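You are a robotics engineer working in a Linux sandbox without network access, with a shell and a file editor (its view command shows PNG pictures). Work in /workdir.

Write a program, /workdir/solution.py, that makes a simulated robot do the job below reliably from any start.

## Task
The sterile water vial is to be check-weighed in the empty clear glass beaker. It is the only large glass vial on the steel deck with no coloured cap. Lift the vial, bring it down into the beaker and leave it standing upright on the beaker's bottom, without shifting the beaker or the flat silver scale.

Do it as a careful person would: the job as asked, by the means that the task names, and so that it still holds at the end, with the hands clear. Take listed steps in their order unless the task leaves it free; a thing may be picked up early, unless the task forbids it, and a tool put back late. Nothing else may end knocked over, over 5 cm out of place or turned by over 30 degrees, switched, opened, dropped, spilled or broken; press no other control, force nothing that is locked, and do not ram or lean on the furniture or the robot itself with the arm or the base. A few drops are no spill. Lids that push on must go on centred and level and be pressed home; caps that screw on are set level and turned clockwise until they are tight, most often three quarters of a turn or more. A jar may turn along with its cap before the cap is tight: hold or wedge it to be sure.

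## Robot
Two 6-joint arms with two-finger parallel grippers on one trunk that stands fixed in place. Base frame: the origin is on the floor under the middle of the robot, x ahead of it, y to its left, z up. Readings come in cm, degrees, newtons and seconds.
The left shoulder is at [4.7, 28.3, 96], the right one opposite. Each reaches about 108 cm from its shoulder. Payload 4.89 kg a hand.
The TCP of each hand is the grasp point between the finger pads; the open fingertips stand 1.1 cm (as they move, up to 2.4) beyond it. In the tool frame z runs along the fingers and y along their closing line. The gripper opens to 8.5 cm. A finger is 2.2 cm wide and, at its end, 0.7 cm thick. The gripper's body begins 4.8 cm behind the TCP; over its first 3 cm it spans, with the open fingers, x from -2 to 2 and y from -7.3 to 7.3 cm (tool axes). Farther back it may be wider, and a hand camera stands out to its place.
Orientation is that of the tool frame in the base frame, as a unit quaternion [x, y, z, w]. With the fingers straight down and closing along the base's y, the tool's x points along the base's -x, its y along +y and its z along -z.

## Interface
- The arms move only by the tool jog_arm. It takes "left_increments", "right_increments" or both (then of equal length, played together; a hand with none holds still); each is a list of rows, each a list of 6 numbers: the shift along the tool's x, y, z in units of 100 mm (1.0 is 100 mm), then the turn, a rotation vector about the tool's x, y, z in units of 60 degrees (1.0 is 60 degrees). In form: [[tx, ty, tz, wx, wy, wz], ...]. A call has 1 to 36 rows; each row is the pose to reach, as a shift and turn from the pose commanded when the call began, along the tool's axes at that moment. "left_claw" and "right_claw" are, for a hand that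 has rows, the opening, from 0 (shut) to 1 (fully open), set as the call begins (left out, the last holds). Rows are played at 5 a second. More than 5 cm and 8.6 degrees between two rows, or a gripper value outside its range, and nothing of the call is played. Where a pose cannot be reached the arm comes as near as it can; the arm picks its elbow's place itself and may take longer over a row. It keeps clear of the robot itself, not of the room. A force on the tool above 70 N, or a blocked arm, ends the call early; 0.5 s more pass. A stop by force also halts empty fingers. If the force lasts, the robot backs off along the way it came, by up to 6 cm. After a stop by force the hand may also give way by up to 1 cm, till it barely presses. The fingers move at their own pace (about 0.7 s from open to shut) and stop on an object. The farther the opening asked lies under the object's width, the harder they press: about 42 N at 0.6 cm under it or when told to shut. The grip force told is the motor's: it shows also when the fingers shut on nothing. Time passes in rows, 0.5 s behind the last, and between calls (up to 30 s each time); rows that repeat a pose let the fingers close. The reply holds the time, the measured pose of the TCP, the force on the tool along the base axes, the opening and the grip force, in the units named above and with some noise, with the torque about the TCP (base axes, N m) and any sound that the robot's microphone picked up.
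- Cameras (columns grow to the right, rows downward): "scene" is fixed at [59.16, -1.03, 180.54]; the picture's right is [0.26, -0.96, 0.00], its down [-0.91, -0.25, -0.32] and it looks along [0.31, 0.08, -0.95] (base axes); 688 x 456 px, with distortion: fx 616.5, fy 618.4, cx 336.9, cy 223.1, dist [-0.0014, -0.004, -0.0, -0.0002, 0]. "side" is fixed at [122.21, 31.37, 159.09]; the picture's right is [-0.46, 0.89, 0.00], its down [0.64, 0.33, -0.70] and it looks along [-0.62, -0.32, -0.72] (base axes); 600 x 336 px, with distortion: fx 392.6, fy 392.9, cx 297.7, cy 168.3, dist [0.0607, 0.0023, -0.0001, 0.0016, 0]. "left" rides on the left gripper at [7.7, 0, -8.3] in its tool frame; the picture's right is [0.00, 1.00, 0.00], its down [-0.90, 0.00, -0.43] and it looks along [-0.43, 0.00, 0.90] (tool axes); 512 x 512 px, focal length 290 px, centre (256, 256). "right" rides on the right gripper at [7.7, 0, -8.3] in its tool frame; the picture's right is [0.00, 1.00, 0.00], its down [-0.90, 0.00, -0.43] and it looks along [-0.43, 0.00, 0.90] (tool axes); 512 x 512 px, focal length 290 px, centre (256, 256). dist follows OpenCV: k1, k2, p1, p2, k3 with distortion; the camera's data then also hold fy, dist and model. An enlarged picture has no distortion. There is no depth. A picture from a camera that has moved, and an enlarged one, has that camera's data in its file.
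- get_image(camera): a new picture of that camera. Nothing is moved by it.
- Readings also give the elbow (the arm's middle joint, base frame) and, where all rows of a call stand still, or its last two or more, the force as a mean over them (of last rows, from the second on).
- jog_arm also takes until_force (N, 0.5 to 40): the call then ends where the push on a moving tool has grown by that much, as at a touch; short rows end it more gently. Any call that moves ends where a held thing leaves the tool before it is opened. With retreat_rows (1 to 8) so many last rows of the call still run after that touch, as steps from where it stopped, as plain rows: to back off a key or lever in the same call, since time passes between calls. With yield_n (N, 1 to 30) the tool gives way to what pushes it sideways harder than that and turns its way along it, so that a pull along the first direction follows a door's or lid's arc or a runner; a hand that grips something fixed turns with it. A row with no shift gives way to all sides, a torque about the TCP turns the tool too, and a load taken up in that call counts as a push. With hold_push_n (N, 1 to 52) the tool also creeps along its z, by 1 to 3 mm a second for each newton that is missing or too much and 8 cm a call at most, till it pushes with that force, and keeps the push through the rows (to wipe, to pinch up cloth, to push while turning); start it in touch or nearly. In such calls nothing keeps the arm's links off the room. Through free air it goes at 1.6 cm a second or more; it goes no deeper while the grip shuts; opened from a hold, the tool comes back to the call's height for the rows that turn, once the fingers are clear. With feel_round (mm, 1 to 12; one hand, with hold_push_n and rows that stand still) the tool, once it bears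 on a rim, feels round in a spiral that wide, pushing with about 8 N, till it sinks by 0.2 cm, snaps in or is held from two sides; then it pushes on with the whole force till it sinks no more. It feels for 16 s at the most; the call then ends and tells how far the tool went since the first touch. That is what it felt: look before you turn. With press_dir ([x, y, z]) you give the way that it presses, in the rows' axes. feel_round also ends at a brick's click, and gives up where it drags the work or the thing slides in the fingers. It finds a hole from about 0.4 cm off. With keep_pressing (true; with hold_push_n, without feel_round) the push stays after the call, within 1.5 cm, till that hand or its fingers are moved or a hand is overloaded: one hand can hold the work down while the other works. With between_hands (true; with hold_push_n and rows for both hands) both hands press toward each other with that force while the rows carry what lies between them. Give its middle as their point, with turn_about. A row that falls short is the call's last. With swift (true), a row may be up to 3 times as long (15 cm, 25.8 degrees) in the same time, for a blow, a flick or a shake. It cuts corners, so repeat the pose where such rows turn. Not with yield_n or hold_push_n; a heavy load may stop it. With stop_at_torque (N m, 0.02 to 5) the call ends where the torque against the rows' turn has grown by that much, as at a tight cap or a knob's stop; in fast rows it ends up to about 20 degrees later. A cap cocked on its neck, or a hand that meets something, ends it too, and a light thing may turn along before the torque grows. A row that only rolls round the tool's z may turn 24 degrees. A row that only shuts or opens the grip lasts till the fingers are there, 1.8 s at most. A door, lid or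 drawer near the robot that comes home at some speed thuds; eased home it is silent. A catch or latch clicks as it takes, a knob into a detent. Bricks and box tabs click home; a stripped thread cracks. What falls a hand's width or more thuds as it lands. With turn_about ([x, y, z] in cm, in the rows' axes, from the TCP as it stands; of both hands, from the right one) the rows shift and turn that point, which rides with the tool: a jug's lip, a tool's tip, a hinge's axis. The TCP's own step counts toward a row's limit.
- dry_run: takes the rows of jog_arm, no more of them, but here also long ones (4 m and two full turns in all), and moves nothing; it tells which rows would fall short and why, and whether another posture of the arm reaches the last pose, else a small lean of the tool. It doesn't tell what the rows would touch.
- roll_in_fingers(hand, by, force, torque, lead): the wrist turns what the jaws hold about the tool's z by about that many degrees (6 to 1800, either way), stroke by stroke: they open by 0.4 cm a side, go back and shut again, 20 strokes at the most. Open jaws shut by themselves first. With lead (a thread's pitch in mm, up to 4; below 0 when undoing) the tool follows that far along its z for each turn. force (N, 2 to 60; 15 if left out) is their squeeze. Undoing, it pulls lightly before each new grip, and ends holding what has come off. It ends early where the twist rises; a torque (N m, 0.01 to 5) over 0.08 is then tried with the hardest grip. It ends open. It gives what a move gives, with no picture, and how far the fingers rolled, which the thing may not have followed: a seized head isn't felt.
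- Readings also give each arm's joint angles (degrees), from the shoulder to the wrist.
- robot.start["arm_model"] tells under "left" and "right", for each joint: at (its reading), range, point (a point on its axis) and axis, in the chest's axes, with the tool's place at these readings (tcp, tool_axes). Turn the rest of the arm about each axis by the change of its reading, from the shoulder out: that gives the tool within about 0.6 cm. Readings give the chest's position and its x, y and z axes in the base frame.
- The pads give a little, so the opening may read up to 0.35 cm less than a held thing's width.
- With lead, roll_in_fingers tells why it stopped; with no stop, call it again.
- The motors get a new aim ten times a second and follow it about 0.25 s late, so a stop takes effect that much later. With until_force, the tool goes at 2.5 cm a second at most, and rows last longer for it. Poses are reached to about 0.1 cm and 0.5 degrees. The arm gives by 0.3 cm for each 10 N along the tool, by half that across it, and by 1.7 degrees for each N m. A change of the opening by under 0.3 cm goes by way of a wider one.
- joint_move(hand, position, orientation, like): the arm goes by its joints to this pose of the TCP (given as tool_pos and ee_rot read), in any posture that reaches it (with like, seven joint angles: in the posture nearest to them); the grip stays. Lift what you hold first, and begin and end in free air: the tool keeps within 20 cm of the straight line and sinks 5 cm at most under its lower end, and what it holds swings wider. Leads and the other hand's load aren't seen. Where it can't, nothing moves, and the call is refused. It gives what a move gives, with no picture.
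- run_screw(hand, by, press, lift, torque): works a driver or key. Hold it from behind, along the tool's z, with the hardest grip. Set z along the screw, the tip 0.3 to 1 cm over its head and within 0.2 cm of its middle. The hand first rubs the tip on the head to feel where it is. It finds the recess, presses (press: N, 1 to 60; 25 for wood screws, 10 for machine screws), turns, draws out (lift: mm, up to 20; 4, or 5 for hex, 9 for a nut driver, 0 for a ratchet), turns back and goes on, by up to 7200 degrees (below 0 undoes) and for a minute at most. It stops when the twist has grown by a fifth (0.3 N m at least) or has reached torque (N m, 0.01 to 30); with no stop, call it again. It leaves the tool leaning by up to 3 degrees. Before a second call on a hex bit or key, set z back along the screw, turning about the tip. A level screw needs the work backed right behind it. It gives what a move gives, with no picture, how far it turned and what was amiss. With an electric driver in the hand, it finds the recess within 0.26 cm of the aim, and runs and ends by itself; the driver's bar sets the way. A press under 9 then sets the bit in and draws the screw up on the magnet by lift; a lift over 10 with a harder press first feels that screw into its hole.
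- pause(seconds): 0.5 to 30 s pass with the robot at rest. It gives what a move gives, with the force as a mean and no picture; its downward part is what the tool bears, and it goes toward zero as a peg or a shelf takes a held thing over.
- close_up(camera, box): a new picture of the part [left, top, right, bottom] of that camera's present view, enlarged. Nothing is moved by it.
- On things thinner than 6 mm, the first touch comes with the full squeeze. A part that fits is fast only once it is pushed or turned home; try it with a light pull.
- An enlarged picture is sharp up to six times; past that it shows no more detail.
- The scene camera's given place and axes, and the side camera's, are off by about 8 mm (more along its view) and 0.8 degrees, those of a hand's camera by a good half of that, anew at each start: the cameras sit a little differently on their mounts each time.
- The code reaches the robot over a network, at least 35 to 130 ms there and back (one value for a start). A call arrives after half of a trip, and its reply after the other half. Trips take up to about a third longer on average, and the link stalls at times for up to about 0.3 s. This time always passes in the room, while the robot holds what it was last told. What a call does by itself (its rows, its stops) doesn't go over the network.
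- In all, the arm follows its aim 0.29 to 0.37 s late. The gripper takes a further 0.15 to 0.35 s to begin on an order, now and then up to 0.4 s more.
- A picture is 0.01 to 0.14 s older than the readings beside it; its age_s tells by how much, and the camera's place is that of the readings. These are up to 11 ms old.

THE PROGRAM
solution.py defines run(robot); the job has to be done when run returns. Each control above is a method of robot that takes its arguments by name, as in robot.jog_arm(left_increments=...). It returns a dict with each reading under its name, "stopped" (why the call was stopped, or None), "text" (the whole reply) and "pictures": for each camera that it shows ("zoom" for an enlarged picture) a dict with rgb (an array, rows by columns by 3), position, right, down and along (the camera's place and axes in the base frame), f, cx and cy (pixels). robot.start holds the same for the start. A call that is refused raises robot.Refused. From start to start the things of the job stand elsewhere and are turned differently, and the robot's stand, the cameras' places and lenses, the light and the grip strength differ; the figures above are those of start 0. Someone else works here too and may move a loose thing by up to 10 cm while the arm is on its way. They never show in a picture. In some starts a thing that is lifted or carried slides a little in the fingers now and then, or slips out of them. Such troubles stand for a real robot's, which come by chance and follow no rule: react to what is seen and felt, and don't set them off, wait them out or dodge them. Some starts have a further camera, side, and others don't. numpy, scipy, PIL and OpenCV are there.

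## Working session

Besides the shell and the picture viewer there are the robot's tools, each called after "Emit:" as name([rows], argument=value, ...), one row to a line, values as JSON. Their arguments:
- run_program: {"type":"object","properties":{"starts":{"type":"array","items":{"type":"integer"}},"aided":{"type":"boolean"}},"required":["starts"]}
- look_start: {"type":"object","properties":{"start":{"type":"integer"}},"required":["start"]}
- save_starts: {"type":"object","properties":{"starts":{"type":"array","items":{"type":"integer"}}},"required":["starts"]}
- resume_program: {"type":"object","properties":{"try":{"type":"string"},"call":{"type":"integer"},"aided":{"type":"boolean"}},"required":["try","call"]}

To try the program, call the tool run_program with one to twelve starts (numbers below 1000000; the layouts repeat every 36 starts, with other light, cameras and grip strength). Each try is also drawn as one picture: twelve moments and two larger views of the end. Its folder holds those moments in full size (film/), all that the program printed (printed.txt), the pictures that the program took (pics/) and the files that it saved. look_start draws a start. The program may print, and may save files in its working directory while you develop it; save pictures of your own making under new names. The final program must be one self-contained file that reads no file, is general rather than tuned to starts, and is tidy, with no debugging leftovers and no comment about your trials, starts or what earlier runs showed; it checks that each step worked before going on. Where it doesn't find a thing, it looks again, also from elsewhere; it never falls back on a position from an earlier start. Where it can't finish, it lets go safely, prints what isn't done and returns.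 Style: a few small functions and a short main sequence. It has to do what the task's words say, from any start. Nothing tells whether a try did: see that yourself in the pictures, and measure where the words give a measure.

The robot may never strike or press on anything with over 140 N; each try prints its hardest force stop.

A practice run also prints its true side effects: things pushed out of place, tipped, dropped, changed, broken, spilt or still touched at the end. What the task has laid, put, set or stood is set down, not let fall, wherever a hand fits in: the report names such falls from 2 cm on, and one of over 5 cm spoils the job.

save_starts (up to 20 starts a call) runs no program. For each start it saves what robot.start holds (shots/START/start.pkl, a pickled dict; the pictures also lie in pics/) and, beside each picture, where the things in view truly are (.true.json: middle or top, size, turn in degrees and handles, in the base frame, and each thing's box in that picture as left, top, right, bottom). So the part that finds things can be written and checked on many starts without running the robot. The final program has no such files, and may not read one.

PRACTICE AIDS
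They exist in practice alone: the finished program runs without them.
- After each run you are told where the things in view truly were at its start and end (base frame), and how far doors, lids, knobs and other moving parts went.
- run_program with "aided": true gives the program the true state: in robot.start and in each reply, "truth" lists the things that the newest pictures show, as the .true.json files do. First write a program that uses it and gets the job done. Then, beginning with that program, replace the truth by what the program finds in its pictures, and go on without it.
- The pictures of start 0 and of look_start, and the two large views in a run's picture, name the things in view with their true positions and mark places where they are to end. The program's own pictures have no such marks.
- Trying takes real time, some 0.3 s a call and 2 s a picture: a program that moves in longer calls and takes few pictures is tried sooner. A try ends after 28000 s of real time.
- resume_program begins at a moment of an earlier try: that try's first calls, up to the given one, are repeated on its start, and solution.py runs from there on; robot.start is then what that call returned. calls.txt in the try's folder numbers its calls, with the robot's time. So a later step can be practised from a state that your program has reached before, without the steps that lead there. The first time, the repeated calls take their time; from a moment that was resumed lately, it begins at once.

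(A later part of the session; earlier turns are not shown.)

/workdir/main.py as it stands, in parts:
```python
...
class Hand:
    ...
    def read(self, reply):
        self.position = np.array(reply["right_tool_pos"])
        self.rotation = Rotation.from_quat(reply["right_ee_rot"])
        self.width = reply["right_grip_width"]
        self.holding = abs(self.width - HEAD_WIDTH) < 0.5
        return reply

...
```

Emit:
run_program(starts=[14,19,12], aided=true)

```text
start 14: the program ran to its end; ended at 146 s after 80 calls; force stops 0; side effects: none; picture: runs/007_start14/film.png
truly, at the start (base frame, cm): sterile water vial middle [90.0, -22.5, 83.3], turned -44.0 degrees; lab beaker middle [90.8, 10.2, 84.5], turned -90.0 degrees
truly, at the end (base frame, cm): sterile water vial middle [90.9, 9.9, 85.5], turned -51.0 degrees; lab beaker middle [90.8, 10.2, 84.5], turned -90.0 degrees
truly, parts that move: right mixer button slides from 0 (shut) to 4 (open) mm: -0 at the start, -0 to -0 on the way, -0 at the end; carousel index button slides from 0 (shut) to 4 (open) mm: -0 at the start, -0 to -0 on the way, -0 at the end; left mixer button slides from 0 (shut) to 4 (open) mm: -0 at the start, -0 to -0 on the way, -0 at the end; ultraviolet start button slides from 0 (shut) to 4 (open) mm: -0 at the start, -0 to -0 on the way, -0 at the end; label print button slides from 0 (shut) to 4 (open) mm: -0 at the start, -0 to -0 on the way, -0 at the end; mix time dial turns from -60 (shut) to 60 (open) degrees: -60 at the start, -60 to -60 on the way, -60 at the end; bench scale tare button slides from 0 (shut) to 2 (open) mm: -0 at the start, -0 to -0 on the way, -0 at the end; cell power switch turns from -22 (shut) to 22 (open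) degrees: 22 at the start, 22 to 22 on the way, 22 at the end
The vial stands upright in the beaker.

start 19: the program ran to its end; ended at 156 s after 88 calls; force stops 0; side effects: none; picture: runs/007_start19/film.png
truly, at the start (base frame, cm): sterile water vial middle [89.1, -22.8, 83.3], turned -156.0 degrees; lab beaker middle [90.8, 10.2, 84.5], turned -90.0 degrees
truly, at the end (base frame, cm): sterile water vial middle [90.9, 9.9, 85.5], turned -140.0 degrees; lab beaker middle [90.8, 10.2, 84.5], turned -90.0 degrees
truly, parts that move: right mixer button slides from 0 (shut) to 4 (open) mm: -0 at the start, -0 to -0 on the way, -0 at the end; carousel index button slides from 0 (shut) to 4 (open) mm: -0 at the start, -0 to -0 on the way, -0 at the end; left mixer button slides from 0 (shut) to 4 (open) mm: -0 at the start, -0 to -0 on the way, -0 at the end; ultraviolet start button slides from 0 (shut) to 4 (open) mm: -0 at the start, -0 to -0 on the way, -0 at the end; label print button slides from 0 (shut) to 4 (open) mm: -0 at the start, -0 to -0 on the way, -0 at the end; bench scale tare button slides from 0 (shut) to 2 (open) mm: -0 at the start, -0 to -0 on the way, -0 at the end; mix time dial turns from -60 (shut) to 60 (open) degrees: -60 at the start, -60 to -60 on the way, -60 at the end; cell power switch turns from -22 (shut) to 22 (open) degrees: 22 at the start, 22 to 22 on the way, 22 at the end
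The vial stands upright in the beaker.

start 12: the program ran to its end; ended at 152 s after 82 calls; force stops 0; side effects: none; picture: runs/007_start12/film.png
truly, at the start (base frame, cm): sterile water vial middle [92.9, -18.6, 83.3], turned 64.0 degrees; lab beaker middle [90.8, 15.2, 84.5], turned -90.0 degrees; bench scale tare button middle [80.4, 9.5, 79.9], slid to -0.0 (shut 0.0, open 0.2); sharps bin middle [90.8, 49.9, 99.0], turned -90.0 degrees; bench scale middle [89.0, 15.0, 78.9], turned -90.0 degrees
truly, at the end (base frame, cm): sterile water vial middle [90.7, 15.1, 85.5], turned -102.0 degrees; lab beaker middle [90.9, 15.1, 84.5], turned -90.0 degrees; bench scale tare button middle [80.4, 9.5, 79.9], slid to -0.0 (shut 0.0, open 0.2); sharps bin middle [90.8, 49.9, 99.0], turned -90.0 degrees; bench scale middle [89.0, 15.0, 78.9], turned -90.0 degrees
truly, parts that move: bench scale tare button slides from 0 (shut) to 2 (open) mm: -0 at the start, -0 to -0 on the way, -0 at the end; carousel index button slides from 0 (shut) to 4 (open) mm: -0 at the start, -0 to -0 on the way, -0 at the end; right mixer button slides from 0 (shut) to 4 (open) mm: -0 at the start, -0 to -0 on the way, -0 at the end; ultraviolet start button slides from 0 (shut) to 4 (open) mm: -0 at the start, -0 to -0 on the way, -0 at the end; left mixer button slides from 0 (shut) to 4 (open) mm: -0 at the start, -0 to -0 on the way, -0 at the end; label print button slides from 0 (shut) to 4 (open) mm: -0 at the start, -0 to -0 on the way, -0 at the end; mix time dial turns from -60 (shut) to 60 (open) degrees: -60 at the start, -60 to -60 on the way, -60 at the end; cell power switch turns from -22 (shut) to 22 (open) degrees: 22 at the start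, 22 to 22 on the way, 22 at the end
The vial stands upright in the beaker.
```

```bash
cd /workdir && cat main.py
```

```text
"""Stand the uncapped sterile water vial upright in the beaker on the scale.

Both are glass, so they are found by laying their outlines over a picture's edges.
The vial is carried by its crimped head, the only part that stays above the beaker's
rim, with the fingers leaning forward for reach. Lengths in cm, angles in degrees.
"""
from collections import namedtuple

import cv2
import numpy as np
from numpy.linalg import norm
from scipy.spatial.transform import Rotation

UP = np.array([0.0, 0.0, 1.0])
DECK = np.array([90.0, -5.0, 78.0])  # middle of the region that is searched
DECK_REACH = (28, 55)
VIAL_RADIUS = 2.42
HEAD_WIDTH = 2.05
HEAD = 5.15  # from the vial's middle to where its head is gripped
PAD = 1.0  # from the TCP to the spot of the pads that holds the head
BEAKER_FLOOR = 0.4
TILT = 58  # lean of the fingers from the vertical
SURE = 0.42  # least match of an outline that counts as seen
ATTEMPTS = 6

Shape = namedtuple("Shape", "name height points")
Found = namedtuple("Found", "score middle axis")


class Setback(Exception):
    """A step did not work."""


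def require(condition, complaint):
    if not condition:
        raise Setback(complaint)


def unit(vector):
    return vector / norm(vector)


def turn(axis, angle):
    return Rotation.from_rotvec(np.multiply(axis, angle), degrees=True)


def best(found):
    return max(found, key=lambda each: each.score, default=Found(0.0, None, None))


# ---------------------------------------------------------------- seeing

def round_shape(name, height, walls, rings):
    """Sample walls (r0, z0, r1, z1, count) and rings (r, z, arc facing the eye, count)."""
    points = []
    for r0, z0, r1, z1, count in walls:
        for k in (np.arange(count) + 0.5) / count:
            r, z = r0 + k * (r1 - r0), z0 + k * (z1 - z0)
            points += [(r, z - height / 2, 0, side, (r1 - r0) / (z1 - z0)) for side in (-1, 1)]
    for r, z, arc, count in rings:
        for k in (np.arange(count) + 0.5) / count:
            points.append((r, z - height / 2, np.radians(arc) * (k - 0.5), 0, 0))
    return Shape(name, height, np.array(points, np.float32).T)


VIAL = round_shape(
    "vial", 10.7,
    walls=[(2.42, 0.4, 2.42, 7.2, 20), (2.12, 7.8, 0.97, 8.85, 5),
           (0.85, 9.1, 0.85, 9.7, 2), (1.04, 9.8, 1.04, 10.6, 3)],
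    rings=[(0.97, 10.68, 360, 20), (0.42, 10.72, 360, 10), (1.0, 9.78, 150, 5),  # head
           (2.2, 7.13, 360, 24), (2.2, 0.7, 360, 16),  # water
           (2.42, 6.42, 150, 8), (2.42, 1.56, 150, 8),  # label
           (2.1, 0.3, 140, 8), (2.38, 0.2, 140, 8)])  # foot
BEAKER = round_shape(
    "beaker", 9.5,
    walls=[(3.41, 0.6, 3.41, 8.8, 18)],
    rings=[(3.47, 9.42, 360, 48), (2.62, 0.08, 360, 30), (2.19, 0.08, 360, 30), (3.2, 0.2, 140, 10)])
RIM = round_shape("rim", 9.5, walls=[], rings=[(3.47, 9.42, 280, 48)])


class View:
    """A picture with its camera; mount is the camera's offset along its own axes."""

    def __init__(self, picture, mount=(0, 0, 0)):
        self.rgb, self.f = picture["rgb"], picture["f"]
        self.centre = np.array([picture["cx"], picture["cy"]]) - 0.5
        self.axes = np.array([picture["right"], picture["down"], picture["along"]])
        self.eye = picture["position"] + mount @ self.axes
        if "dist" in picture:
            lens, ideal = (np.array([[self.f, 0, self.centre[0]], [0, fy, self.centre[1]], [0, 0, 1]])
                           for fy in (picture["fy"], self.f))
            self.rgb = cv2.undistort(self.rgb, lens, np.array(picture["dist"], float), None, ideal)
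        self.edges = {0: edge_directions(self.rgb)}

    def pixel(self, point):
        x, y, depth = self.axes @ (point - self.eye)
        return self.centre + self.f * np.array([x, y]) / depth

    def outline(self, shape, middles, axis):
        """Pixels, tangents and visibility of the shape's points, a row for each middle."""
        r, z, angle, side, slope = shape.points
        middles = np.float32((middles - self.eye) @ self.axes.T)
        axis = np.float32(self.axes @ axis)
        eye_height = -(middles @ axis)[:, None]
        front = -middles - eye_height * axis
        eye_range = norm(front, axis=1, keepdims=True) + 1e-6
        front /= eye_range
        cos = np.where(side, (r + slope * (eye_height - z)) / eye_range, np.cos(angle))
        sin = np.where(side, side * np.sqrt(np.maximum(0, 1 - cos ** 2)), np.sin(angle))
        middles, front, flank, axis = (np.atleast_2d(v).T[..., None]
                                       for v in (middles, front, np.cross(axis, front), axis))
        outward = cos * front + sin * flank
        points = middles + r * outward + z * axis
        tangents = np.where(side, axis + slope * outward, cos * flank - sin * front)
        rays = points[:2] / np.maximum(points[2], 1)
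        pixels = np.float32(self.f * rays + self.centre[:, None, None])
        return pixels, tangents[:2] - rays * tangents[2], (abs(cos) <= 1) & (points[2] > 1)

    def match(self, shape, middles, axis, blur):
        """How well the picture's edges run along the outline, for each middle."""
        if blur not in self.edges:
            self.edges[blur] = cv2.GaussianBlur(self.edges[0], (0, 0), blur)
        scores = []
        for first in range(0, len(middles), 500):
            (x, y), (tx, ty), visible = self.outline(shape, middles[first:first + 500], axis)
            edge = cv2.remap(self.edges[blur], x, y, cv2.INTER_LINEAR)
            along = edge[..., 0] * (ty * ty - tx * tx) - edge[..., 1] * 2 * tx * ty
            scores.append((visible * along / (tx * tx + ty * ty + 1e-9)).mean(axis=1))
        return np.concatenate(scores)

    def search(self, shape, around, reach, axes=(UP,), count=1, pixels=2.0):
        """The best separate matches on the level plane through around."""
        step = pixels * norm(around - self.eye) / self.f
        x, y = np.broadcast_to(reach, 2)
        middles = around + np.mgrid[-x:x:step, -y:y:step, 0:1].reshape(3, -1).T
        scores = np.array([self.match(shape, middles, axis, 0.45 * pixels) for axis in axes])
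        found = []
        for _ in range(count):
            k, i = np.unravel_index(scores.argmax(), scores.shape)
            found.append(Found(scores[k, i], middles[i], axes[k]))
            scores[:, norm(middles - middles[i], axis=1) < 3] = -1
        return found

    def fit(self, shape, middle, axis=UP, steps=(3.0, 1.5, 0.5, 0.15)):
        """The best match near middle, in all three directions; steps are in pixels."""
        ray, distance = unit(middle - self.eye), norm(middle - self.eye)
        across = unit(np.cross(ray, self.axes[1]))
        basis = np.array([across, np.cross(ray, across), ray * distance / 5]) * distance / self.f
        grid = np.mgrid[-4:5, -4:5, -3:4].reshape(3, -1).T @ basis
        for step in steps:
            scores = self.match(shape, middle + step * grid, axis, max(0.7, 0.45 * step))
            middle = middle + step * grid[scores.argmax()]
        return Found(scores.max(), middle, axis)

    def capped(self, shape, found):
        """Whether this is a vial with a coloured cap."""
        if shape is not VIAL:
            return False
        top = found.middle + found.axis * VIAL.height / 2
        size = max(3, int(self.f / norm(top - self.eye)))
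        colour = cv2.getRectSubPix(self.rgb, (size, size), tuple(self.pixel(top))).mean(axis=(0, 1))
        return np.ptp(colour) > 0.25 * colour.max()


def edge_directions(rgb):
    """Gradient directions as doubled angles, scaled so that faint edges count like strong ones."""
    light = np.log(np.float32(rgb) + 20)
    detail = cv2.GaussianBlur(light, (0, 0), 0.8) - cv2.GaussianBlur(light, (0, 0), 4)
    gx, gy = cv2.Scharr(detail, -1, 1, 0) / 32, cv2.Scharr(detail, -1, 0, 1) / 32
    xx, yy, xy = (gx * gx).mean(axis=2), (gy * gy).mean(axis=2), (gx * gy).mean(axis=2)
    strength = (xx + yy + cv2.GaussianBlur(xx + yy, (0, 0), 3)) / 2 + 0.006 ** 2
    return np.dstack([xx - yy, 2 * xy]) / strength[..., None]


# ---------------------------------------------------------------- moving

class Hand:
    """The right hand with its camera."""

    def __init__(self, robot):
        self.robot = robot
        self.read(robot.start)
        self.rest = self.position, self.rotation
        self.shoulder = np.add(robot.start["chest position"], robot.start["arm_model"]["right"]["point"][0])
        self.mount = np.zeros(3)
        self.taken_from = None

    def read(self, reply):
        self.position = np.array(reply["right_tool_pos"])
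        self.rotation = Rotation.from_quat(reply["right_ee_rot"])
        self.width = reply["right_grip_width"]
        self.holding = abs(self.width - HEAD_WIDTH) < 0.5
        return reply

    def move(self, position, rotation=None, step=4.0, **options):
        """Go straight to a pose, step cm a row; returns why the move was stopped, or None."""
        back = self.rotation.inv()
        shift = back.apply(position - self.position)
        twist = np.zeros(3) if rotation is None else (back * rotation).as_rotvec(degrees=True)
        count = int(np.clip(np.ceil(max(norm(shift) / step, norm(twist) / 8)), 1, 35))
        rows = np.outer(np.r_[1:count + 1, count] / count, np.r_[shift / 10, twist / 60])
        return self.read(self.robot.jog_arm(right_increments=rows.tolist(), **options))["stopped"]

    def reach(self, position, rotation=None, step=2.5, within=0.12):
        """Move, and correct until the pose is truly reached."""
        rotation = self.rotation if rotation is None else rotation
        for _ in range(3):
            stopped = self.move(position, rotation, step)
            require(not stopped, stopped)
            if norm(position - self.position) < within:
                return
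        require(norm(position - self.position) < within + 0.3, "the arm cannot reach that far")

    def rise(self):
        self.move(np.r_[self.position[:2], max(self.position[2], DECK[2] + 26)], step=2)

    def grip(self, opening):
        self.move(self.position, right_claw=opening / 8.5)

    def load(self):
        """Mean upward force on the tool."""
        return self.read(self.robot.pause(seconds=1))["right_mean force"][2]

    def facing(self, point, tilt=TILT, swing=0, roll=0):
        """Fingers leaning from the shoulder toward a point, the camera underneath."""
        x, y, _ = point - self.shoulder
        heading = np.degrees(np.arctan2(y, x)) + swing
        return Rotation.from_euler("ZYZ", [heading, 180 - tilt, roll], degrees=True)

    def view(self):
        return View(self.robot.get_image(camera="right")["pictures"]["right"], self.mount)

    def look_at(self, point, tilt=35, swing=0, roll=0):
        """A view of a point from above all that stands on the deck."""
        rotation = self.facing(point, tilt, swing, roll)
        position = point - rotation.apply([3, 0, 16])
        wrist = position - rotation.apply([0, 0, 24]) - self.shoulder
        position -= unit(wrist * [1, 1, 0]) * max(0, norm(wrist) - 89)
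        position[2] = max(position[2], DECK[2] + 20)
        stopped = self.move(position, rotation, right_claw=1)
        require(not stopped, stopped)
        return self.view()


# ---------------------------------------------------------------- finding

def spot(robot, camera, shape, height, axes):
    """Find a shape with a fixed camera, checking the likely places in close-ups."""
    view = View(robot.get_image(camera=camera)["pictures"][camera])
    rows, columns = view.rgb.shape[:2]
    for guess in view.search(shape, DECK + height * UP, DECK_REACH, axes, count=10, pixels=1.5):
        x, y = np.clip(view.pixel(guess.middle), 60, [columns - 60, rows - 60]).astype(int).tolist()
        close = View(robot.close_up(camera=camera, box=[x - 60, y - 60, x + 60, y + 60])["pictures"]["zoom"])
        found = best(close.fit(shape, guess.middle, axis) for axis in nearby(guess.axis))
        if found.score > SURE + 0.05 and not close.capped(shape, found):
            yield found._replace(middle=guess.middle)


def nearby(axis):
    """The axes to try for something that stands, or lies roughly along axis."""
    return [UP] if axis[2] > 0.5 else [turn(UP, angle).apply(axis) for angle in range(-8, 9, 2)]


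def find_near(view, shape, around, reach=11, axes=(UP,)):
    """The best match in a hand view, also a scale's height higher or lower."""
    guesses = [guess for lift in (-1.5, 0, 1.5)
               for guess in view.search(shape, around + lift * UP, reach, axes, count=4, pixels=3)]
    found = [view.fit(shape, guess.middle, axis) for guess in guesses for axis in nearby(guess.axis)]
    return best(each for each in found if not view.capped(shape, each))


def find(hand, shape, postures):
    """Find a shape with the fixed cameras and confirm it from close by, or else scan the deck."""
    cameras = [camera for camera in ("scene", "side") if camera in hand.robot.start["pictures"]]
    for camera in cameras:
        for height, axes in postures:
            for guess in spot(hand.robot, camera, shape, height, axes):
                found = find_near(hand.look_at(guess.middle), shape, guess.middle, axes=[guess.axis])
                if found.score > SURE:
                    return found
                hand.move(*hand.rest)
    for height, axes in postures:
        for aside in (15, -3, -21, -39):
            place = DECK + [0, aside, height]
            found = find_near(hand.look_at(place + 10 * UP, tilt=20), shape, place, 20, axes)
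            if found.score > SURE + 0.05:
                return found
    raise Setback(f"the {shape.name} was not found")


def find_beaker(hand):
    return find(hand, BEAKER, [(BEAKER.height / 2 + 1.5, [UP])])


def find_vial(hand):
    lying = [turn(UP, angle).apply([1, 0, 0]) for angle in range(0, 360, 10)]
    return find(hand, VIAL, [(VIAL.height / 2, [UP]), (VIAL_RADIUS, lying)])


def calibrate(hand, beaker):
    """Find the hand camera's offset on its mount: with it, all views of the beaker agree."""
    terms, places = [], []
    for tilt, swing, roll in ((25, 20, -60), (55, 0, 0), (25, -20, 60)):
        view = hand.look_at(beaker.middle, tilt, swing, roll)
        seen = find_near(view, BEAKER, beaker.middle, reach=3)
        require(seen.score > SURE, "the beaker is no longer where it was")
        terms.append(np.c_[np.eye(3), -view.axes.T])
        places.append(seen.middle)
    terms, places = np.vstack(terms), np.concatenate(places)
    solution = np.linalg.lstsq(terms, places, rcond=None)[0]
    require(abs(terms @ solution - places).max() < 0.4, "the views of the beaker disagree")
    hand.mount = hand.mount + solution[3:]
    return beaker._replace(middle=solution[:3])


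def held_vial(hand):
    """Where the vial hangs in the fingers, and how it leans."""
    require(hand.holding, "the vial is not in the fingers")
    view = hand.view()
    head = hand.position + hand.rotation.apply([0, 0, PAD])
    hinge = hand.rotation.apply([0, 1, 0])
    axes = [turn(hinge, lean).apply(UP) for lean in range(-24, 25, 2)]
    vial = best(view.fit(VIAL, head - (HEAD + sunk) * axis, axis, steps=(4.0, 1.5, 0.5))
                for axis in axes for sunk in (-0.8, 0, 0.8))
    require(vial.score > SURE, "the vial cannot be made out in the fingers")
    return vial


def stands_in(vial, beaker):
    return vial.axis[2] > 0.5 and norm((vial.middle - beaker.middle)[:2]) < 2


# ---------------------------------------------------------------- steps

def grip_place(middle, rotation):
    """Where the TCP is when it holds the head of a vial that stands with this middle."""
    return middle + HEAD * UP - rotation.apply([0, 0, PAD])


def pick_up(hand, vial):
    """Close in on the standing vial, looking again at each stage, and grip its head."""
    rotation = hand.facing(vial.middle)
    hand.grip(5.5)
    for gap in (7, 0):
        hand.reach(grip_place(vial.middle, rotation) - rotation.apply([0, 0, gap]), rotation, within=0.4)
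        vial = hand.view().fit(VIAL, vial.middle)
        require(vial.score > SURE, "the vial is no longer where it was")
    hand.reach(grip_place(vial.middle, rotation), rotation)
    hand.taken_from = vial.middle
    hand.grip(0)
    require(hand.holding, "the fingers missed the vial's head")


def centre_at(hand, place):
    """Bring the held vial's middle to a place, upright, however it has slid in the fingers."""
    for _ in range(5):
        vial = held_vial(hand)
        lean = np.cross(vial.axis, UP)
        upright = norm(lean) < np.radians(3)
        if upright and norm(vial.middle - place) < 0.25:
            return
        fix = Rotation.from_rotvec(np.zeros(3) if upright else lean)
        hand.reach(place + fix.apply(hand.position - vial.middle), fix * hand.rotation)
    raise Setback("the vial does not hang steadily")


def carry_over(hand, beaker):
    """Lift the vial, see the beaker once more from beside it, and centre the vial over its rim."""
    over = (BEAKER.height / 2 + 2 + VIAL.height / 2) * UP
    hand.reach(np.r_[hand.position[:2], (beaker.middle + over)[2] + HEAD], step=2, within=0.5)
    for _ in range(3):
        rotation = hand.facing(beaker.middle)
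        left = rotation.apply([0, 1, 0])
        beside = beaker.middle + over - 10 * left - 11 * np.cross(left, UP)
        hand.reach(grip_place(beside, rotation), rotation, within=0.5)
        before, beaker = beaker, find_near(hand.view(), BEAKER, beaker.middle)
        require(beaker.score > SURE, "the beaker is no longer where it was")
        if norm(beaker.middle - before.middle) < 0.6:
            beaker = beaker._replace(middle=(beaker.middle + before.middle) / 2)
            hand.reach(hand.position + beaker.middle + over - held_vial(hand).middle)
            if hand.view().search(RIM, beaker.middle, 0.5, pixels=1)[0].score > 0.2:
                centre_at(hand, beaker.middle + over)
                return beaker
    raise Setback("the beaker's rim is not under the vial")


def set_down(hand, place):
    """Lower the vial until what is under place bears it, let go and draw the fingers off."""
    hanging = hand.load()
    rotation = hand.rotation
    goal = hand.position + place - held_vial(hand).middle
    for _ in range(4):
        if hand.position[2] < goal[2] + 1.5 or not hand.move(goal + UP, rotation, step=0.5, until_force=2.5):
            hand.move(goal - 1.2 * UP, rotation, step=0.12, until_force=2)
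        borne = hand.load() - hanging > 1
        require(hand.holding, "the vial slipped out on the way down")
        if borne:
            break
    require(borne and hand.position[2] < goal[2] + 1.8, "the vial did not come down on its foot")
    hand.grip(HEAD_WIDTH + 1.3)
    hand.reach(hand.position + 4 * UP - rotation.apply([0, 0, 6]), step=2, within=1)


def stand_up(hand, vial):
    """Lift a fallen vial loosely by its head, so that it swings upright, and stand it down."""
    ahead = vial.axis * np.sign(vial.axis @ (vial.middle - hand.shoulder))
    rotation = hand.facing(hand.shoulder + ahead, tilt=18)
    grasp = vial.middle + HEAD * vial.axis - rotation.apply([0, 0, PAD + 0.3])
    place = vial.middle + (VIAL.height / 2 - VIAL_RADIUS) * UP
    hand.grip(5.5)
    hand.reach(grasp + 14 * UP, rotation, step=4, within=2)
    seen = hand.view().fit(VIAL, vial.middle, vial.axis)
    require(seen.score > SURE, "the fallen vial has rolled on")
    hand.reach(grasp + seen.middle - vial.middle, rotation)
    hand.taken_from = place
    hand.grip(HEAD_WIDTH - 0.15)
    hand.reach(place + (HEAD + 4) * UP, step=1, within=1)
    hand.reach(hand.position, hand.facing(place, tilt=40), within=1)
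    hand.grip(0)
    centre_at(hand, place + 2 * UP)
    set_down(hand, place)


def check_result(hand, beaker, place):
    vial = hand.view().fit(VIAL, place)
    require(vial.score > SURE and stands_in(vial, beaker), "the vial is not seen standing in the beaker")


def put_back(hand):
    """Stand the held vial where it was taken from; by feel alone if it cannot be seen."""
    rotation = hand.facing(hand.taken_from)
    goal = grip_place(hand.taken_from, rotation)
    hand.move(np.r_[goal[:2], hand.position[2]], rotation, step=2.5)
    try:
        centre_at(hand, hand.taken_from + 3 * UP)
        set_down(hand, hand.taken_from)
    except Setback:
        if hand.holding:
            hand.move(goal - 2 * UP, step=0.3, until_force=4)
            hand.grip(HEAD_WIDTH + 1.3)


def withdraw(hand):
    """Take the hand clear of the deck, with nothing left in it."""
    hand.rise()
    if hand.holding:
        put_back(hand)
        hand.rise()
    hand.move(*hand.rest)


def do_job(hand):
    beaker = find_beaker(hand)
    if not hand.mount.any():
        beaker = calibrate(hand, beaker)
    hand.move(*hand.rest)
    vial = find_vial(hand)
    if stands_in(vial, beaker):
        return
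    if vial.axis[2] < 0.5:
        stand_up(hand, vial)
        vial = find_near(hand.look_at(hand.taken_from), VIAL, hand.taken_from)
        require(vial.score > SURE, "the fallen vial did not stay upright")
    pick_up(hand, vial)
    beaker = carry_over(hand, beaker)
    place = beaker.middle + (BEAKER_FLOOR + (VIAL.height - BEAKER.height) / 2) * UP
    set_down(hand, place)
    check_result(hand, beaker, place)


def run(robot):
    hand = Hand(robot)
    for _ in range(ATTEMPTS):
        try:
            do_job(hand)
            print("The vial stands upright in the beaker.")
            return
        except (Setback, robot.Refused) as setback:
            print(f"Setback: {setback}")
        finally:
            withdraw(hand)
    print("Not done: the vial does not stand in the beaker.")
```

```bash
cd /workdir && ls . runs && cat trace_tail.py tip_tail.py && for d in runs/007*; do echo == $d; ls $d; cat $d/printed.txt; done
```

```text
.:
calib.pkl
collect1.py
data.py
kin.py
main.py
mont.py
pics
runs
shots
solution.py
start0
survey.py
t1.py
t2.py
t3.py
t4.py
t5.py
tip_tail.py
trace_tail.py
v
vis.py

runs:
002_start0
003_start1
003_start2
003_start3
003_start4
003_start5
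003_start6
004_start10
004_start11
004_start12
004_start13
004_start14
004_start15
004_start16
004_start17
004_start18
004_start7
004_start8
004_start9
005_start18
005_start45
005_start52
006_start12
006_start14
006_start19
007_start12
007_start14
007_start19


# ======== development tracing
import pickle as _pk, time as _time
_tf=open('trace.txt','w'); _log=[]
np.set_printoptions(precision=2,suppress=True,linewidth=200)
def _t(*a): print(*a,file=_tf,flush=True)
def _fmt(x):
    if isinstance(x,Found): return 'F(%.2f %s %s)'%(x.score,x.middle,'' if x.axis is UP else x.axis)
    if isinstance(x,Shape): return x.name
    if isinstance(x,Rotation): return 'R%s'%x.as_euler('ZYZ',degrees=True).round()
    if isinstance(x,(list,tuple)): return '['+' '.join(map(_fmt,x[:3]))+']'
    if isinstance(x,(np.ndarray,str,int,float)) or x is None: return str(x)
    return '.'
def _wrap(o,n):
    f=o[n] if isinstance(o,dict) else getattr(o,n)
    def g(*a,**k):
        t0=_time.process_time(); r=f(*a,**k)
        _t(n,*[_fmt(x) for x in a[1:3]],{q:w for q,w in k.items() if q!='axes'} or '','->',_fmt(r),*((a[0].position,a[0].width) if n=='move' else ()),*((a[0].mount,) if n=='calibrate' else ()),'%.1fs'%(_time.process_time()-t0) if _time.process_time()-t0>.5 else '')
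        return r
    o.__setitem__(n,g) if isinstance(o,dict) else setattr(o,n,g)
for _n in('find_near','calibrate','held_vial','find','pick_up','carry_over','set_down','stand_up'): _wrap(globals(),_n)
for _n in('move','load'): _wrap(Hand,_n)
import sys as _sys, warnings as _w; _w.simplefilter('ignore')
def _wrapv(n,callers):
    f=getattr(View,n)
    def g(*a,**k):
        r=f(*a,**k); c=_sys._getframe(1).f_code.co_name
        if c in callers: _t('  ',c,n,*[_fmt(x) for x in a[1:3]],'->',_fmt(r) if n!='capped' else r)
        return r
    setattr(View,n,g)
_wrapv('fit',('pick_up','check_result','stand_up')); _wrapv('search',('carry_over',)); _wrapv('capped',('spot',))
class _R:
    def __init__(s,r): s.r=r; s.start=r.start; s.Refused=r.Refused
    def __getattr__(s,n):
        def g(**k):
            o=getattr(s.r,n)(**k); T={t['name']:t for t in o.get('truth',[])}
            for c,p in o['pictures'].items():
                p=dict(p); p['rgb']=cv2.imencode('.png',p['rgb'])[1]; _log.append(dict(cam=c,pic=p,truth=T))
                if c!='zoom': _t('PIC',len(_log)-1,c,*[(T[x]['centre'],T[x].get('tilt')) for x in('sterile water vial','lab beaker') if x in T])
            for l in o['text'].split('\n'):
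                if n=='jog_arm' and l and not l.startswith(('left_','right_','chest','time','right joints allow','stopped')): _t('   NOTE',l)
            return o
        return g
_run=run
def run(robot):
    robot=_R(robot)
    try:
        if '_before' in globals(): _before(robot)
        _run(robot)
    finally: _pk.dump(_log[:70],open('log2.pkl','wb'))

def _before(robot):
    T={t['name']:t for t in robot.start['truth']}; v=np.array(T['sterile water vial']['centre'])
    ang,x,y=_ANG[min(_ANG,key=lambda k:norm(np.subtract(k,v[:2])))]
    h=Hand(robot); R=h.facing(v,68); g=grip_place(v,R)
    h.move(g-R.apply([0,0,8])+8*UP,R); h.reach(g,R); h.grip(0); h.move(g+6*UP)
    R=Rotation.from_euler('ZYZ',[ang,188,0],degrees=True)
    h.move(np.array([x,y,92.]),R,step=2); h.move(np.array([x,y,81.]),R,step=.4,until_force=2.5); h.grip(6)
    h.move(h.position+15*UP); h.move(*h.rest,right_claw=1)
    robot.start={**robot.start,**{k:x for k,x in robot.pause(seconds=3).items() if k!='pictures'}}
    _t('======== TIPPED',ang)
_ANG={(90,-22.5):(90,90,-17),(89.1,-22.8):(0,90,-22),(92.9,-18.6):(-150,84,-20)}
== runs/007_start12
calls.txt
film
film.png
log2.pkl
pics
printed.txt
solution.py
trace.txt
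The vial stands upright in the beaker.
== runs/007_start14
calls.txt
film
film.png
log2.pkl
pics
printed.txt
solution.py
trace.txt
The vial stands upright in the beaker.
== runs/007_start19
calls.txt
film
film.png
log2.pkl
pics
printed.txt
solution.py
trace.txt
The vial stands upright in the beaker.
```

```bash
cd /workdir && for d in runs/007*; do echo == $d; grep -v -E '^(move|PIC)' $d/trace.txt | cut -c1-170; done
```

```text
== runs/007_start12
======== TIPPED -150
   spot capped beaker F(0.77 [89.77 13.94 83.65] ) -> False
find_near beaker [89.46 13.82 84.25]  -> F(0.86 [90.77 15.39 84.58] ) 
find beaker [[6.25 [[0. 0. 1.]]]]  -> F(0.86 [90.77 15.39 84.58] ) 1.1s
find_near beaker [90.77 15.39 84.58] {'reach': 3} -> F(0.93 [90.25 14.94 84.47] ) 
find_near beaker [90.77 15.39 84.58] {'reach': 3} -> F(0.70 [90.7  15.34 84.81] ) 
find_near beaker [90.77 15.39 84.58] {'reach': 3} -> F(0.82 [91.35 14.98 84.3 ] ) 
calibrate F(0.86 [90.77 15.39 84.58] )  -> F(0.86 [90.69 14.8  84.63] ) [-0.42 -0.13 -0.37] 0.7s
   spot capped vial F(0.72 [109.5   10.69  83.87] ) -> True
   spot capped vial F(0.71 [109.58   4.02  83.92] ) -> True
   spot capped vial F(0.71 [108.35  -2.64  84.23] ) -> True
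   spot capped vial F(0.63 [ 87.59 -18.01  79.62] [-0.85 -0.53  0.  ]) -> False
find_near vial [ 87.15 -17.99  80.42]  -> F(0.59 [ 88.35 -17.3   80.71] [-0.85 -0.53  0.  ]) 1.7s
find vial [[5.35 [[0. 0. 1.]]] [2.42 [[1. 0. 0.] [0.98 0.17 0.  ] [0.94 0.34 0.  ]]]]  -> F(0.59 [ 88.35 -17.3   80.71] [-0.85 -0.53  0.  ]) 25.4s
   stand_up fit vial [ 88.35 -17.3   80.71] -> F(0.59 [ 88.57 -17.17  80.33] [-0.85 -0.53  0.  ])
held_vial  -> F(0.48 [ 90.16 -16.69  86.33] [-0.2  -0.06  0.98]) 0.7s
held_vial  -> F(0.56 [ 88.16 -17.23  85.76] [0.03 0.01 1.  ]) 0.7s
load  -> -1.54 
held_vial  -> F(0.56 [ 88.16 -17.24  85.76] [0.03 0.01 1.  ]) 0.7s
load  -> 0.13 
set_down [ 88.35 -17.3   83.64]  -> None 0.7s
stand_up F(0.59 [ 88.35 -17.3   80.71] [-0.85 -0.53  0.  ])  -> None 2.2s
find_near vial [ 88.35 -17.3   83.64]  -> F(0.64 [ 88.15 -17.38  83.57] ) 
   pick_up fit vial [ 88.15 -17.38  83.57] -> F(0.63 [ 88.21 -17.41  83.42] )
   pick_up fit vial [ 88.21 -17.41  83.42] -> F(0.64 [ 88.26 -17.46  83.41] )
pick_up F(0.64 [ 88.15 -17.38  83.57] )  -> None 
find_near beaker [90.69 14.8  84.63]  -> F(0.84 [90.68 14.6  84.72] ) 
held_vial  -> F(0.62 [87.27  0.24 96.87] [-0.03 -0.02  1.  ]) 0.7s
   carry_over search rim [90.69 14.7  84.68] -> [F(0.61 [91.01 14.88 84.68] )]
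held_vial  -> F(0.68 [90.65 14.75 96.72] [-0.03 -0.02  1.  ]) 0.7s
carry_over F(0.86 [90.69 14.8  84.63] )  -> F(0.84 [90.69 14.7  84.68] ) 1.7s
load  -> -1.7 
held_vial  -> F(0.68 [90.64 14.74 96.74] [-0.03 -0.02  1.  ]) 0.8s
load  -> 0.22 
set_down [90.69 14.7  85.68]  -> None 0.8s
   check_result fit vial [90.69 14.7  85.68] -> F(0.58 [90.51 14.73 85.75] )
== runs/007_start14
======== TIPPED 90
   spot capped beaker F(0.83 [92.09  8.9  85.07] ) -> False
find_near beaker [92.45  9.11 84.25]  -> F(0.92 [90.28  9.81 85.06] ) 
find beaker [[6.25 [[0. 0. 1.]]]]  -> F(0.92 [90.28  9.81 85.06] ) 1.0s
find_near beaker [90.28  9.81 85.06] {'reach': 3} -> F(0.92 [90.44  9.34 85.27] ) 
find_near beaker [90.28  9.81 85.06] {'reach': 3} -> F(0.72 [90.12  9.74 84.99] ) 
find_near beaker [90.28  9.81 85.06] {'reach': 3} -> F(0.93 [90.66 10.02 85.07] ) 
calibrate F(0.92 [90.28  9.81 85.06] )  -> F(0.92 [90.72  9.76 84.79] ) [-0.24 -0.07  0.51] 0.7s
   spot capped vial F(0.67 [112.13  -1.27  85.29] ) -> True
   spot capped vial F(0.68 [111.84   5.4   85.57] ) -> True
   spot capped vial F(0.68 [111.05  -7.98  85.23] ) -> True
   spot capped vial F(0.70 [ 89.79 -23.18  82.  ] [0. 1. 0.]) -> False
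find_near vial [ 90.68 -23.13  80.42]  -> F(0.47 [ 88.89 -22.48  80.75] [0. 1. 0.]) 1.7s
find vial [[5.35 [[0. 0. 1.]]] [2.42 [[1. 0. 0.] [0.98 0.17 0.  ] [0.94 0.34 0.  ]]]]  -> F(0.47 [ 88.89 -22.48  80.75] [0. 1. 0.]) 24.1s
   stand_up fit vial [ 88.89 -22.48  80.75] -> F(0.52 [ 89.08 -22.43  80.86] [0. 1. 0.])
held_vial  -> F(0.58 [ 91.28 -22.02  86.6 ] [-0.2  -0.05  0.98]) 0.7s
held_vial  -> F(0.65 [ 88.7  -22.43  85.69] [0.03 0.01 1.  ]) 0.7s
load  -> -1.62 
held_vial  -> F(0.64 [ 88.71 -22.42  85.73] [0.03 0.01 1.  ]) 0.7s
load  -> 0.31 
set_down [ 88.89 -22.48  83.68]  -> None 0.7s
stand_up F(0.47 [ 88.89 -22.48  80.75] [0. 1. 0.])  -> None 2.2s
find_near vial [ 88.89 -22.48  83.68]  -> F(0.73 [ 88.8  -22.51  83.73] ) 
   pick_up fit vial [ 88.8  -22.51  83.73] -> F(0.70 [ 88.78 -22.55  83.58] )
   pick_up fit vial [ 88.78 -22.55  83.58] -> F(0.62 [ 88.8  -22.55  83.57] )
pick_up F(0.73 [ 88.8  -22.51  83.73] )  -> None 
find_near beaker [90.72  9.76 84.79]  -> F(0.82 [90.63  9.63 84.86] ) 
held_vial  -> F(0.68 [86.55 -4.66 96.76] [0. 0. 1.]) 0.7s
   carry_over search rim [90.67  9.7  84.82] -> [F(0.48 [90.97  9.93 84.82] )]
held_vial  -> F(0.73 [90.72  9.78 96.93] [0. 0. 1.]) 0.8s
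carry_over F(0.92 [90.72  9.76 84.79] )  -> F(0.82 [90.67  9.7  84.82] ) 1.8s
load  -> -1.87 
held_vial  -> F(0.74 [90.72  9.76 96.92] [0. 0. 1.]) 0.7s
load  -> 0.19 
set_down [90.67  9.7  85.82]  -> None 0.7s
   check_result fit vial [90.67  9.7  85.82] -> F(0.65 [90.57  9.55 85.88] )
== runs/007_start19
   NOTE right hand out of reach, approached as far as the arm can: row 4 (row 4: joint 3 at its end (1 is at the shoulder); short by 2.6 cm and 0.0 degrees)
======== TIPPED 0
   spot capped beaker F(0.81 [90.83 10.21 85.71] ) -> False
find_near beaker [91.65 10.42 84.25]  -> F(0.92 [90.49 10.17 84.66] ) 
find beaker [[6.25 [[0. 0. 1.]]]]  -> F(0.92 [90.49 10.17 84.66] ) 1.1s
find_near beaker [90.49 10.17 84.66] {'reach': 3} -> F(0.86 [90.33  9.62 84.7 ] ) 
find_near beaker [90.49 10.17 84.66] {'reach': 3} -> F(0.74 [90.42 10.08 84.69] ) 
find_near beaker [90.49 10.17 84.66] {'reach': 3} -> F(0.88 [90.94 10.08 84.58] ) 
calibrate F(0.92 [90.49 10.17 84.66] )  -> F(0.92 [90.65  9.79 84.67] ) [-0.35  0.03  0.01] 0.6s
   spot capped vial F(0.68 [111.19   7.15  84.91] ) -> True
   spot capped vial F(0.71 [109.92  -6.28  85.34] ) -> True
   spot capped vial F(0.71 [111.23   0.4   84.99] ) -> True
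   spot capped vial F(0.57 [ 84.6  -21.09  82.35] [1. 0. 0.]) -> False
find_near vial [ 84.76 -21.38  80.42]  -> F(0.49 [ 84.79 -22.05  80.46] [1. 0. 0.]) 1.6s
find vial [[5.35 [[0. 0. 1.]]] [2.42 [[1. 0. 0.] [0.98 0.17 0.  ] [0.94 0.34 0.  ]]]]  -> F(0.49 [ 84.79 -22.05  80.46] [1. 0. 0.]) 27.3s
   stand_up fit vial [ 84.79 -22.05  80.46] -> F(0.47 [ 84.74 -22.03  80.61] [1. 0. 0.])
held_vial  -> F(0.49 [ 86.53 -21.71  85.83] [-0.1  -0.03  0.99]) 0.7s
held_vial  -> F(0.54 [ 84.9  -22.05  85.46] [-0.03 -0.01  1.  ]) 0.8s
load  -> -1.6 
held_vial  -> F(0.54 [ 84.89 -22.04  85.46] [-0.03 -0.01  1.  ]) 0.9s
load  -> -0.22 
set_down [ 84.79 -22.05  83.39]  -> None 0.9s
stand_up F(0.49 [ 84.79 -22.05  80.46] [1. 0. 0.])  -> None 2.5s
find_near vial [ 84.79 -22.05  83.39]  -> F(0.63 [ 84.77 -22.06  83.25] ) 
   pick_up fit vial [ 84.77 -22.06  83.25] -> F(0.63 [ 84.53 -22.14  83.5 ] )
   pick_up fit vial [ 84.53 -22.14  83.5 ] -> F(0.58 [ 84.59 -22.14  83.52] )
pick_up F(0.63 [ 84.77 -22.06  83.25] )  -> None 
find_near beaker [90.65  9.79 84.67]  -> F(0.76 [90.72  9.72 84.66] ) 
held_vial  -> F(0.63 [86.2  -4.86 97.11] [0.06 0.04 1.  ]) 0.7s
   carry_over search rim [90.68  9.75 84.66] -> [F(0.42 [90.91  9.91 84.66] )]
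held_vial  -> F(0.70 [90.29  9.45 96.98] [0.15 0.09 0.98]) 0.9s
held_vial  -> F(0.70 [90.66  9.76 96.78] [0. 0. 1.]) 0.8s
carry_over F(0.92 [90.65  9.79 84.67] )  -> F(0.76 [90.68  9.75 84.66] ) 2.7s
load  -> -1.56 
held_vial  -> F(0.70 [90.65  9.76 96.8 ] [0. 0. 1.]) 0.8s
load  -> 0.08 
set_down [90.68  9.75 85.66]  -> None 0.8s
   check_result fit vial [90.68  9.75 85.66] -> F(0.58 [90.63  9.61 85.76] )
```

View /workdir/runs/007_start14/film.png

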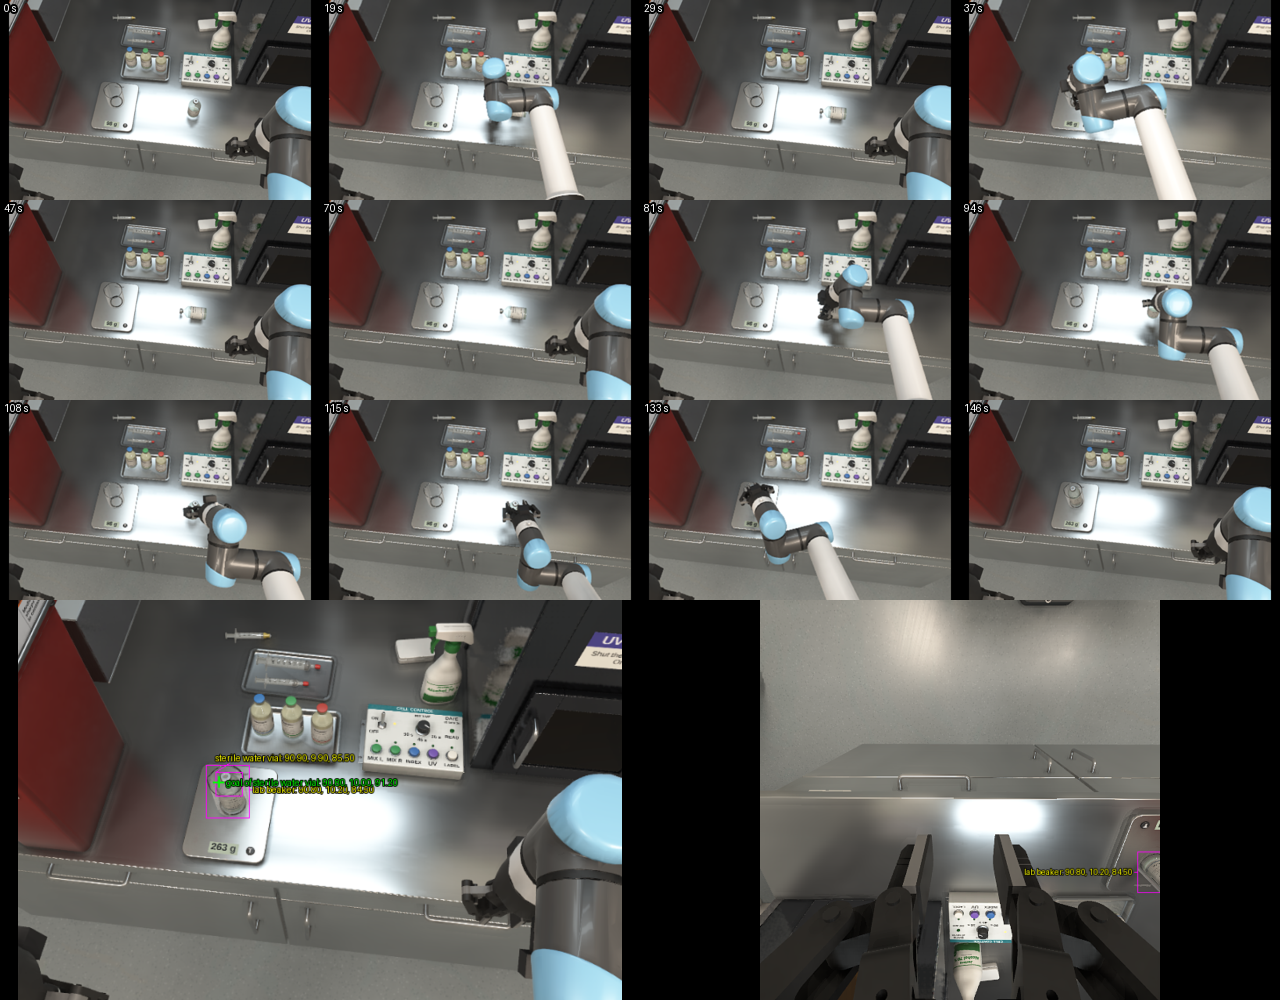

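```bash
cd /workdir && cat main.py trace_tail.py > solution.py && python3 -c "import ast;ast.parse(open('solution.py').read())"
```

```text
(no output)
```

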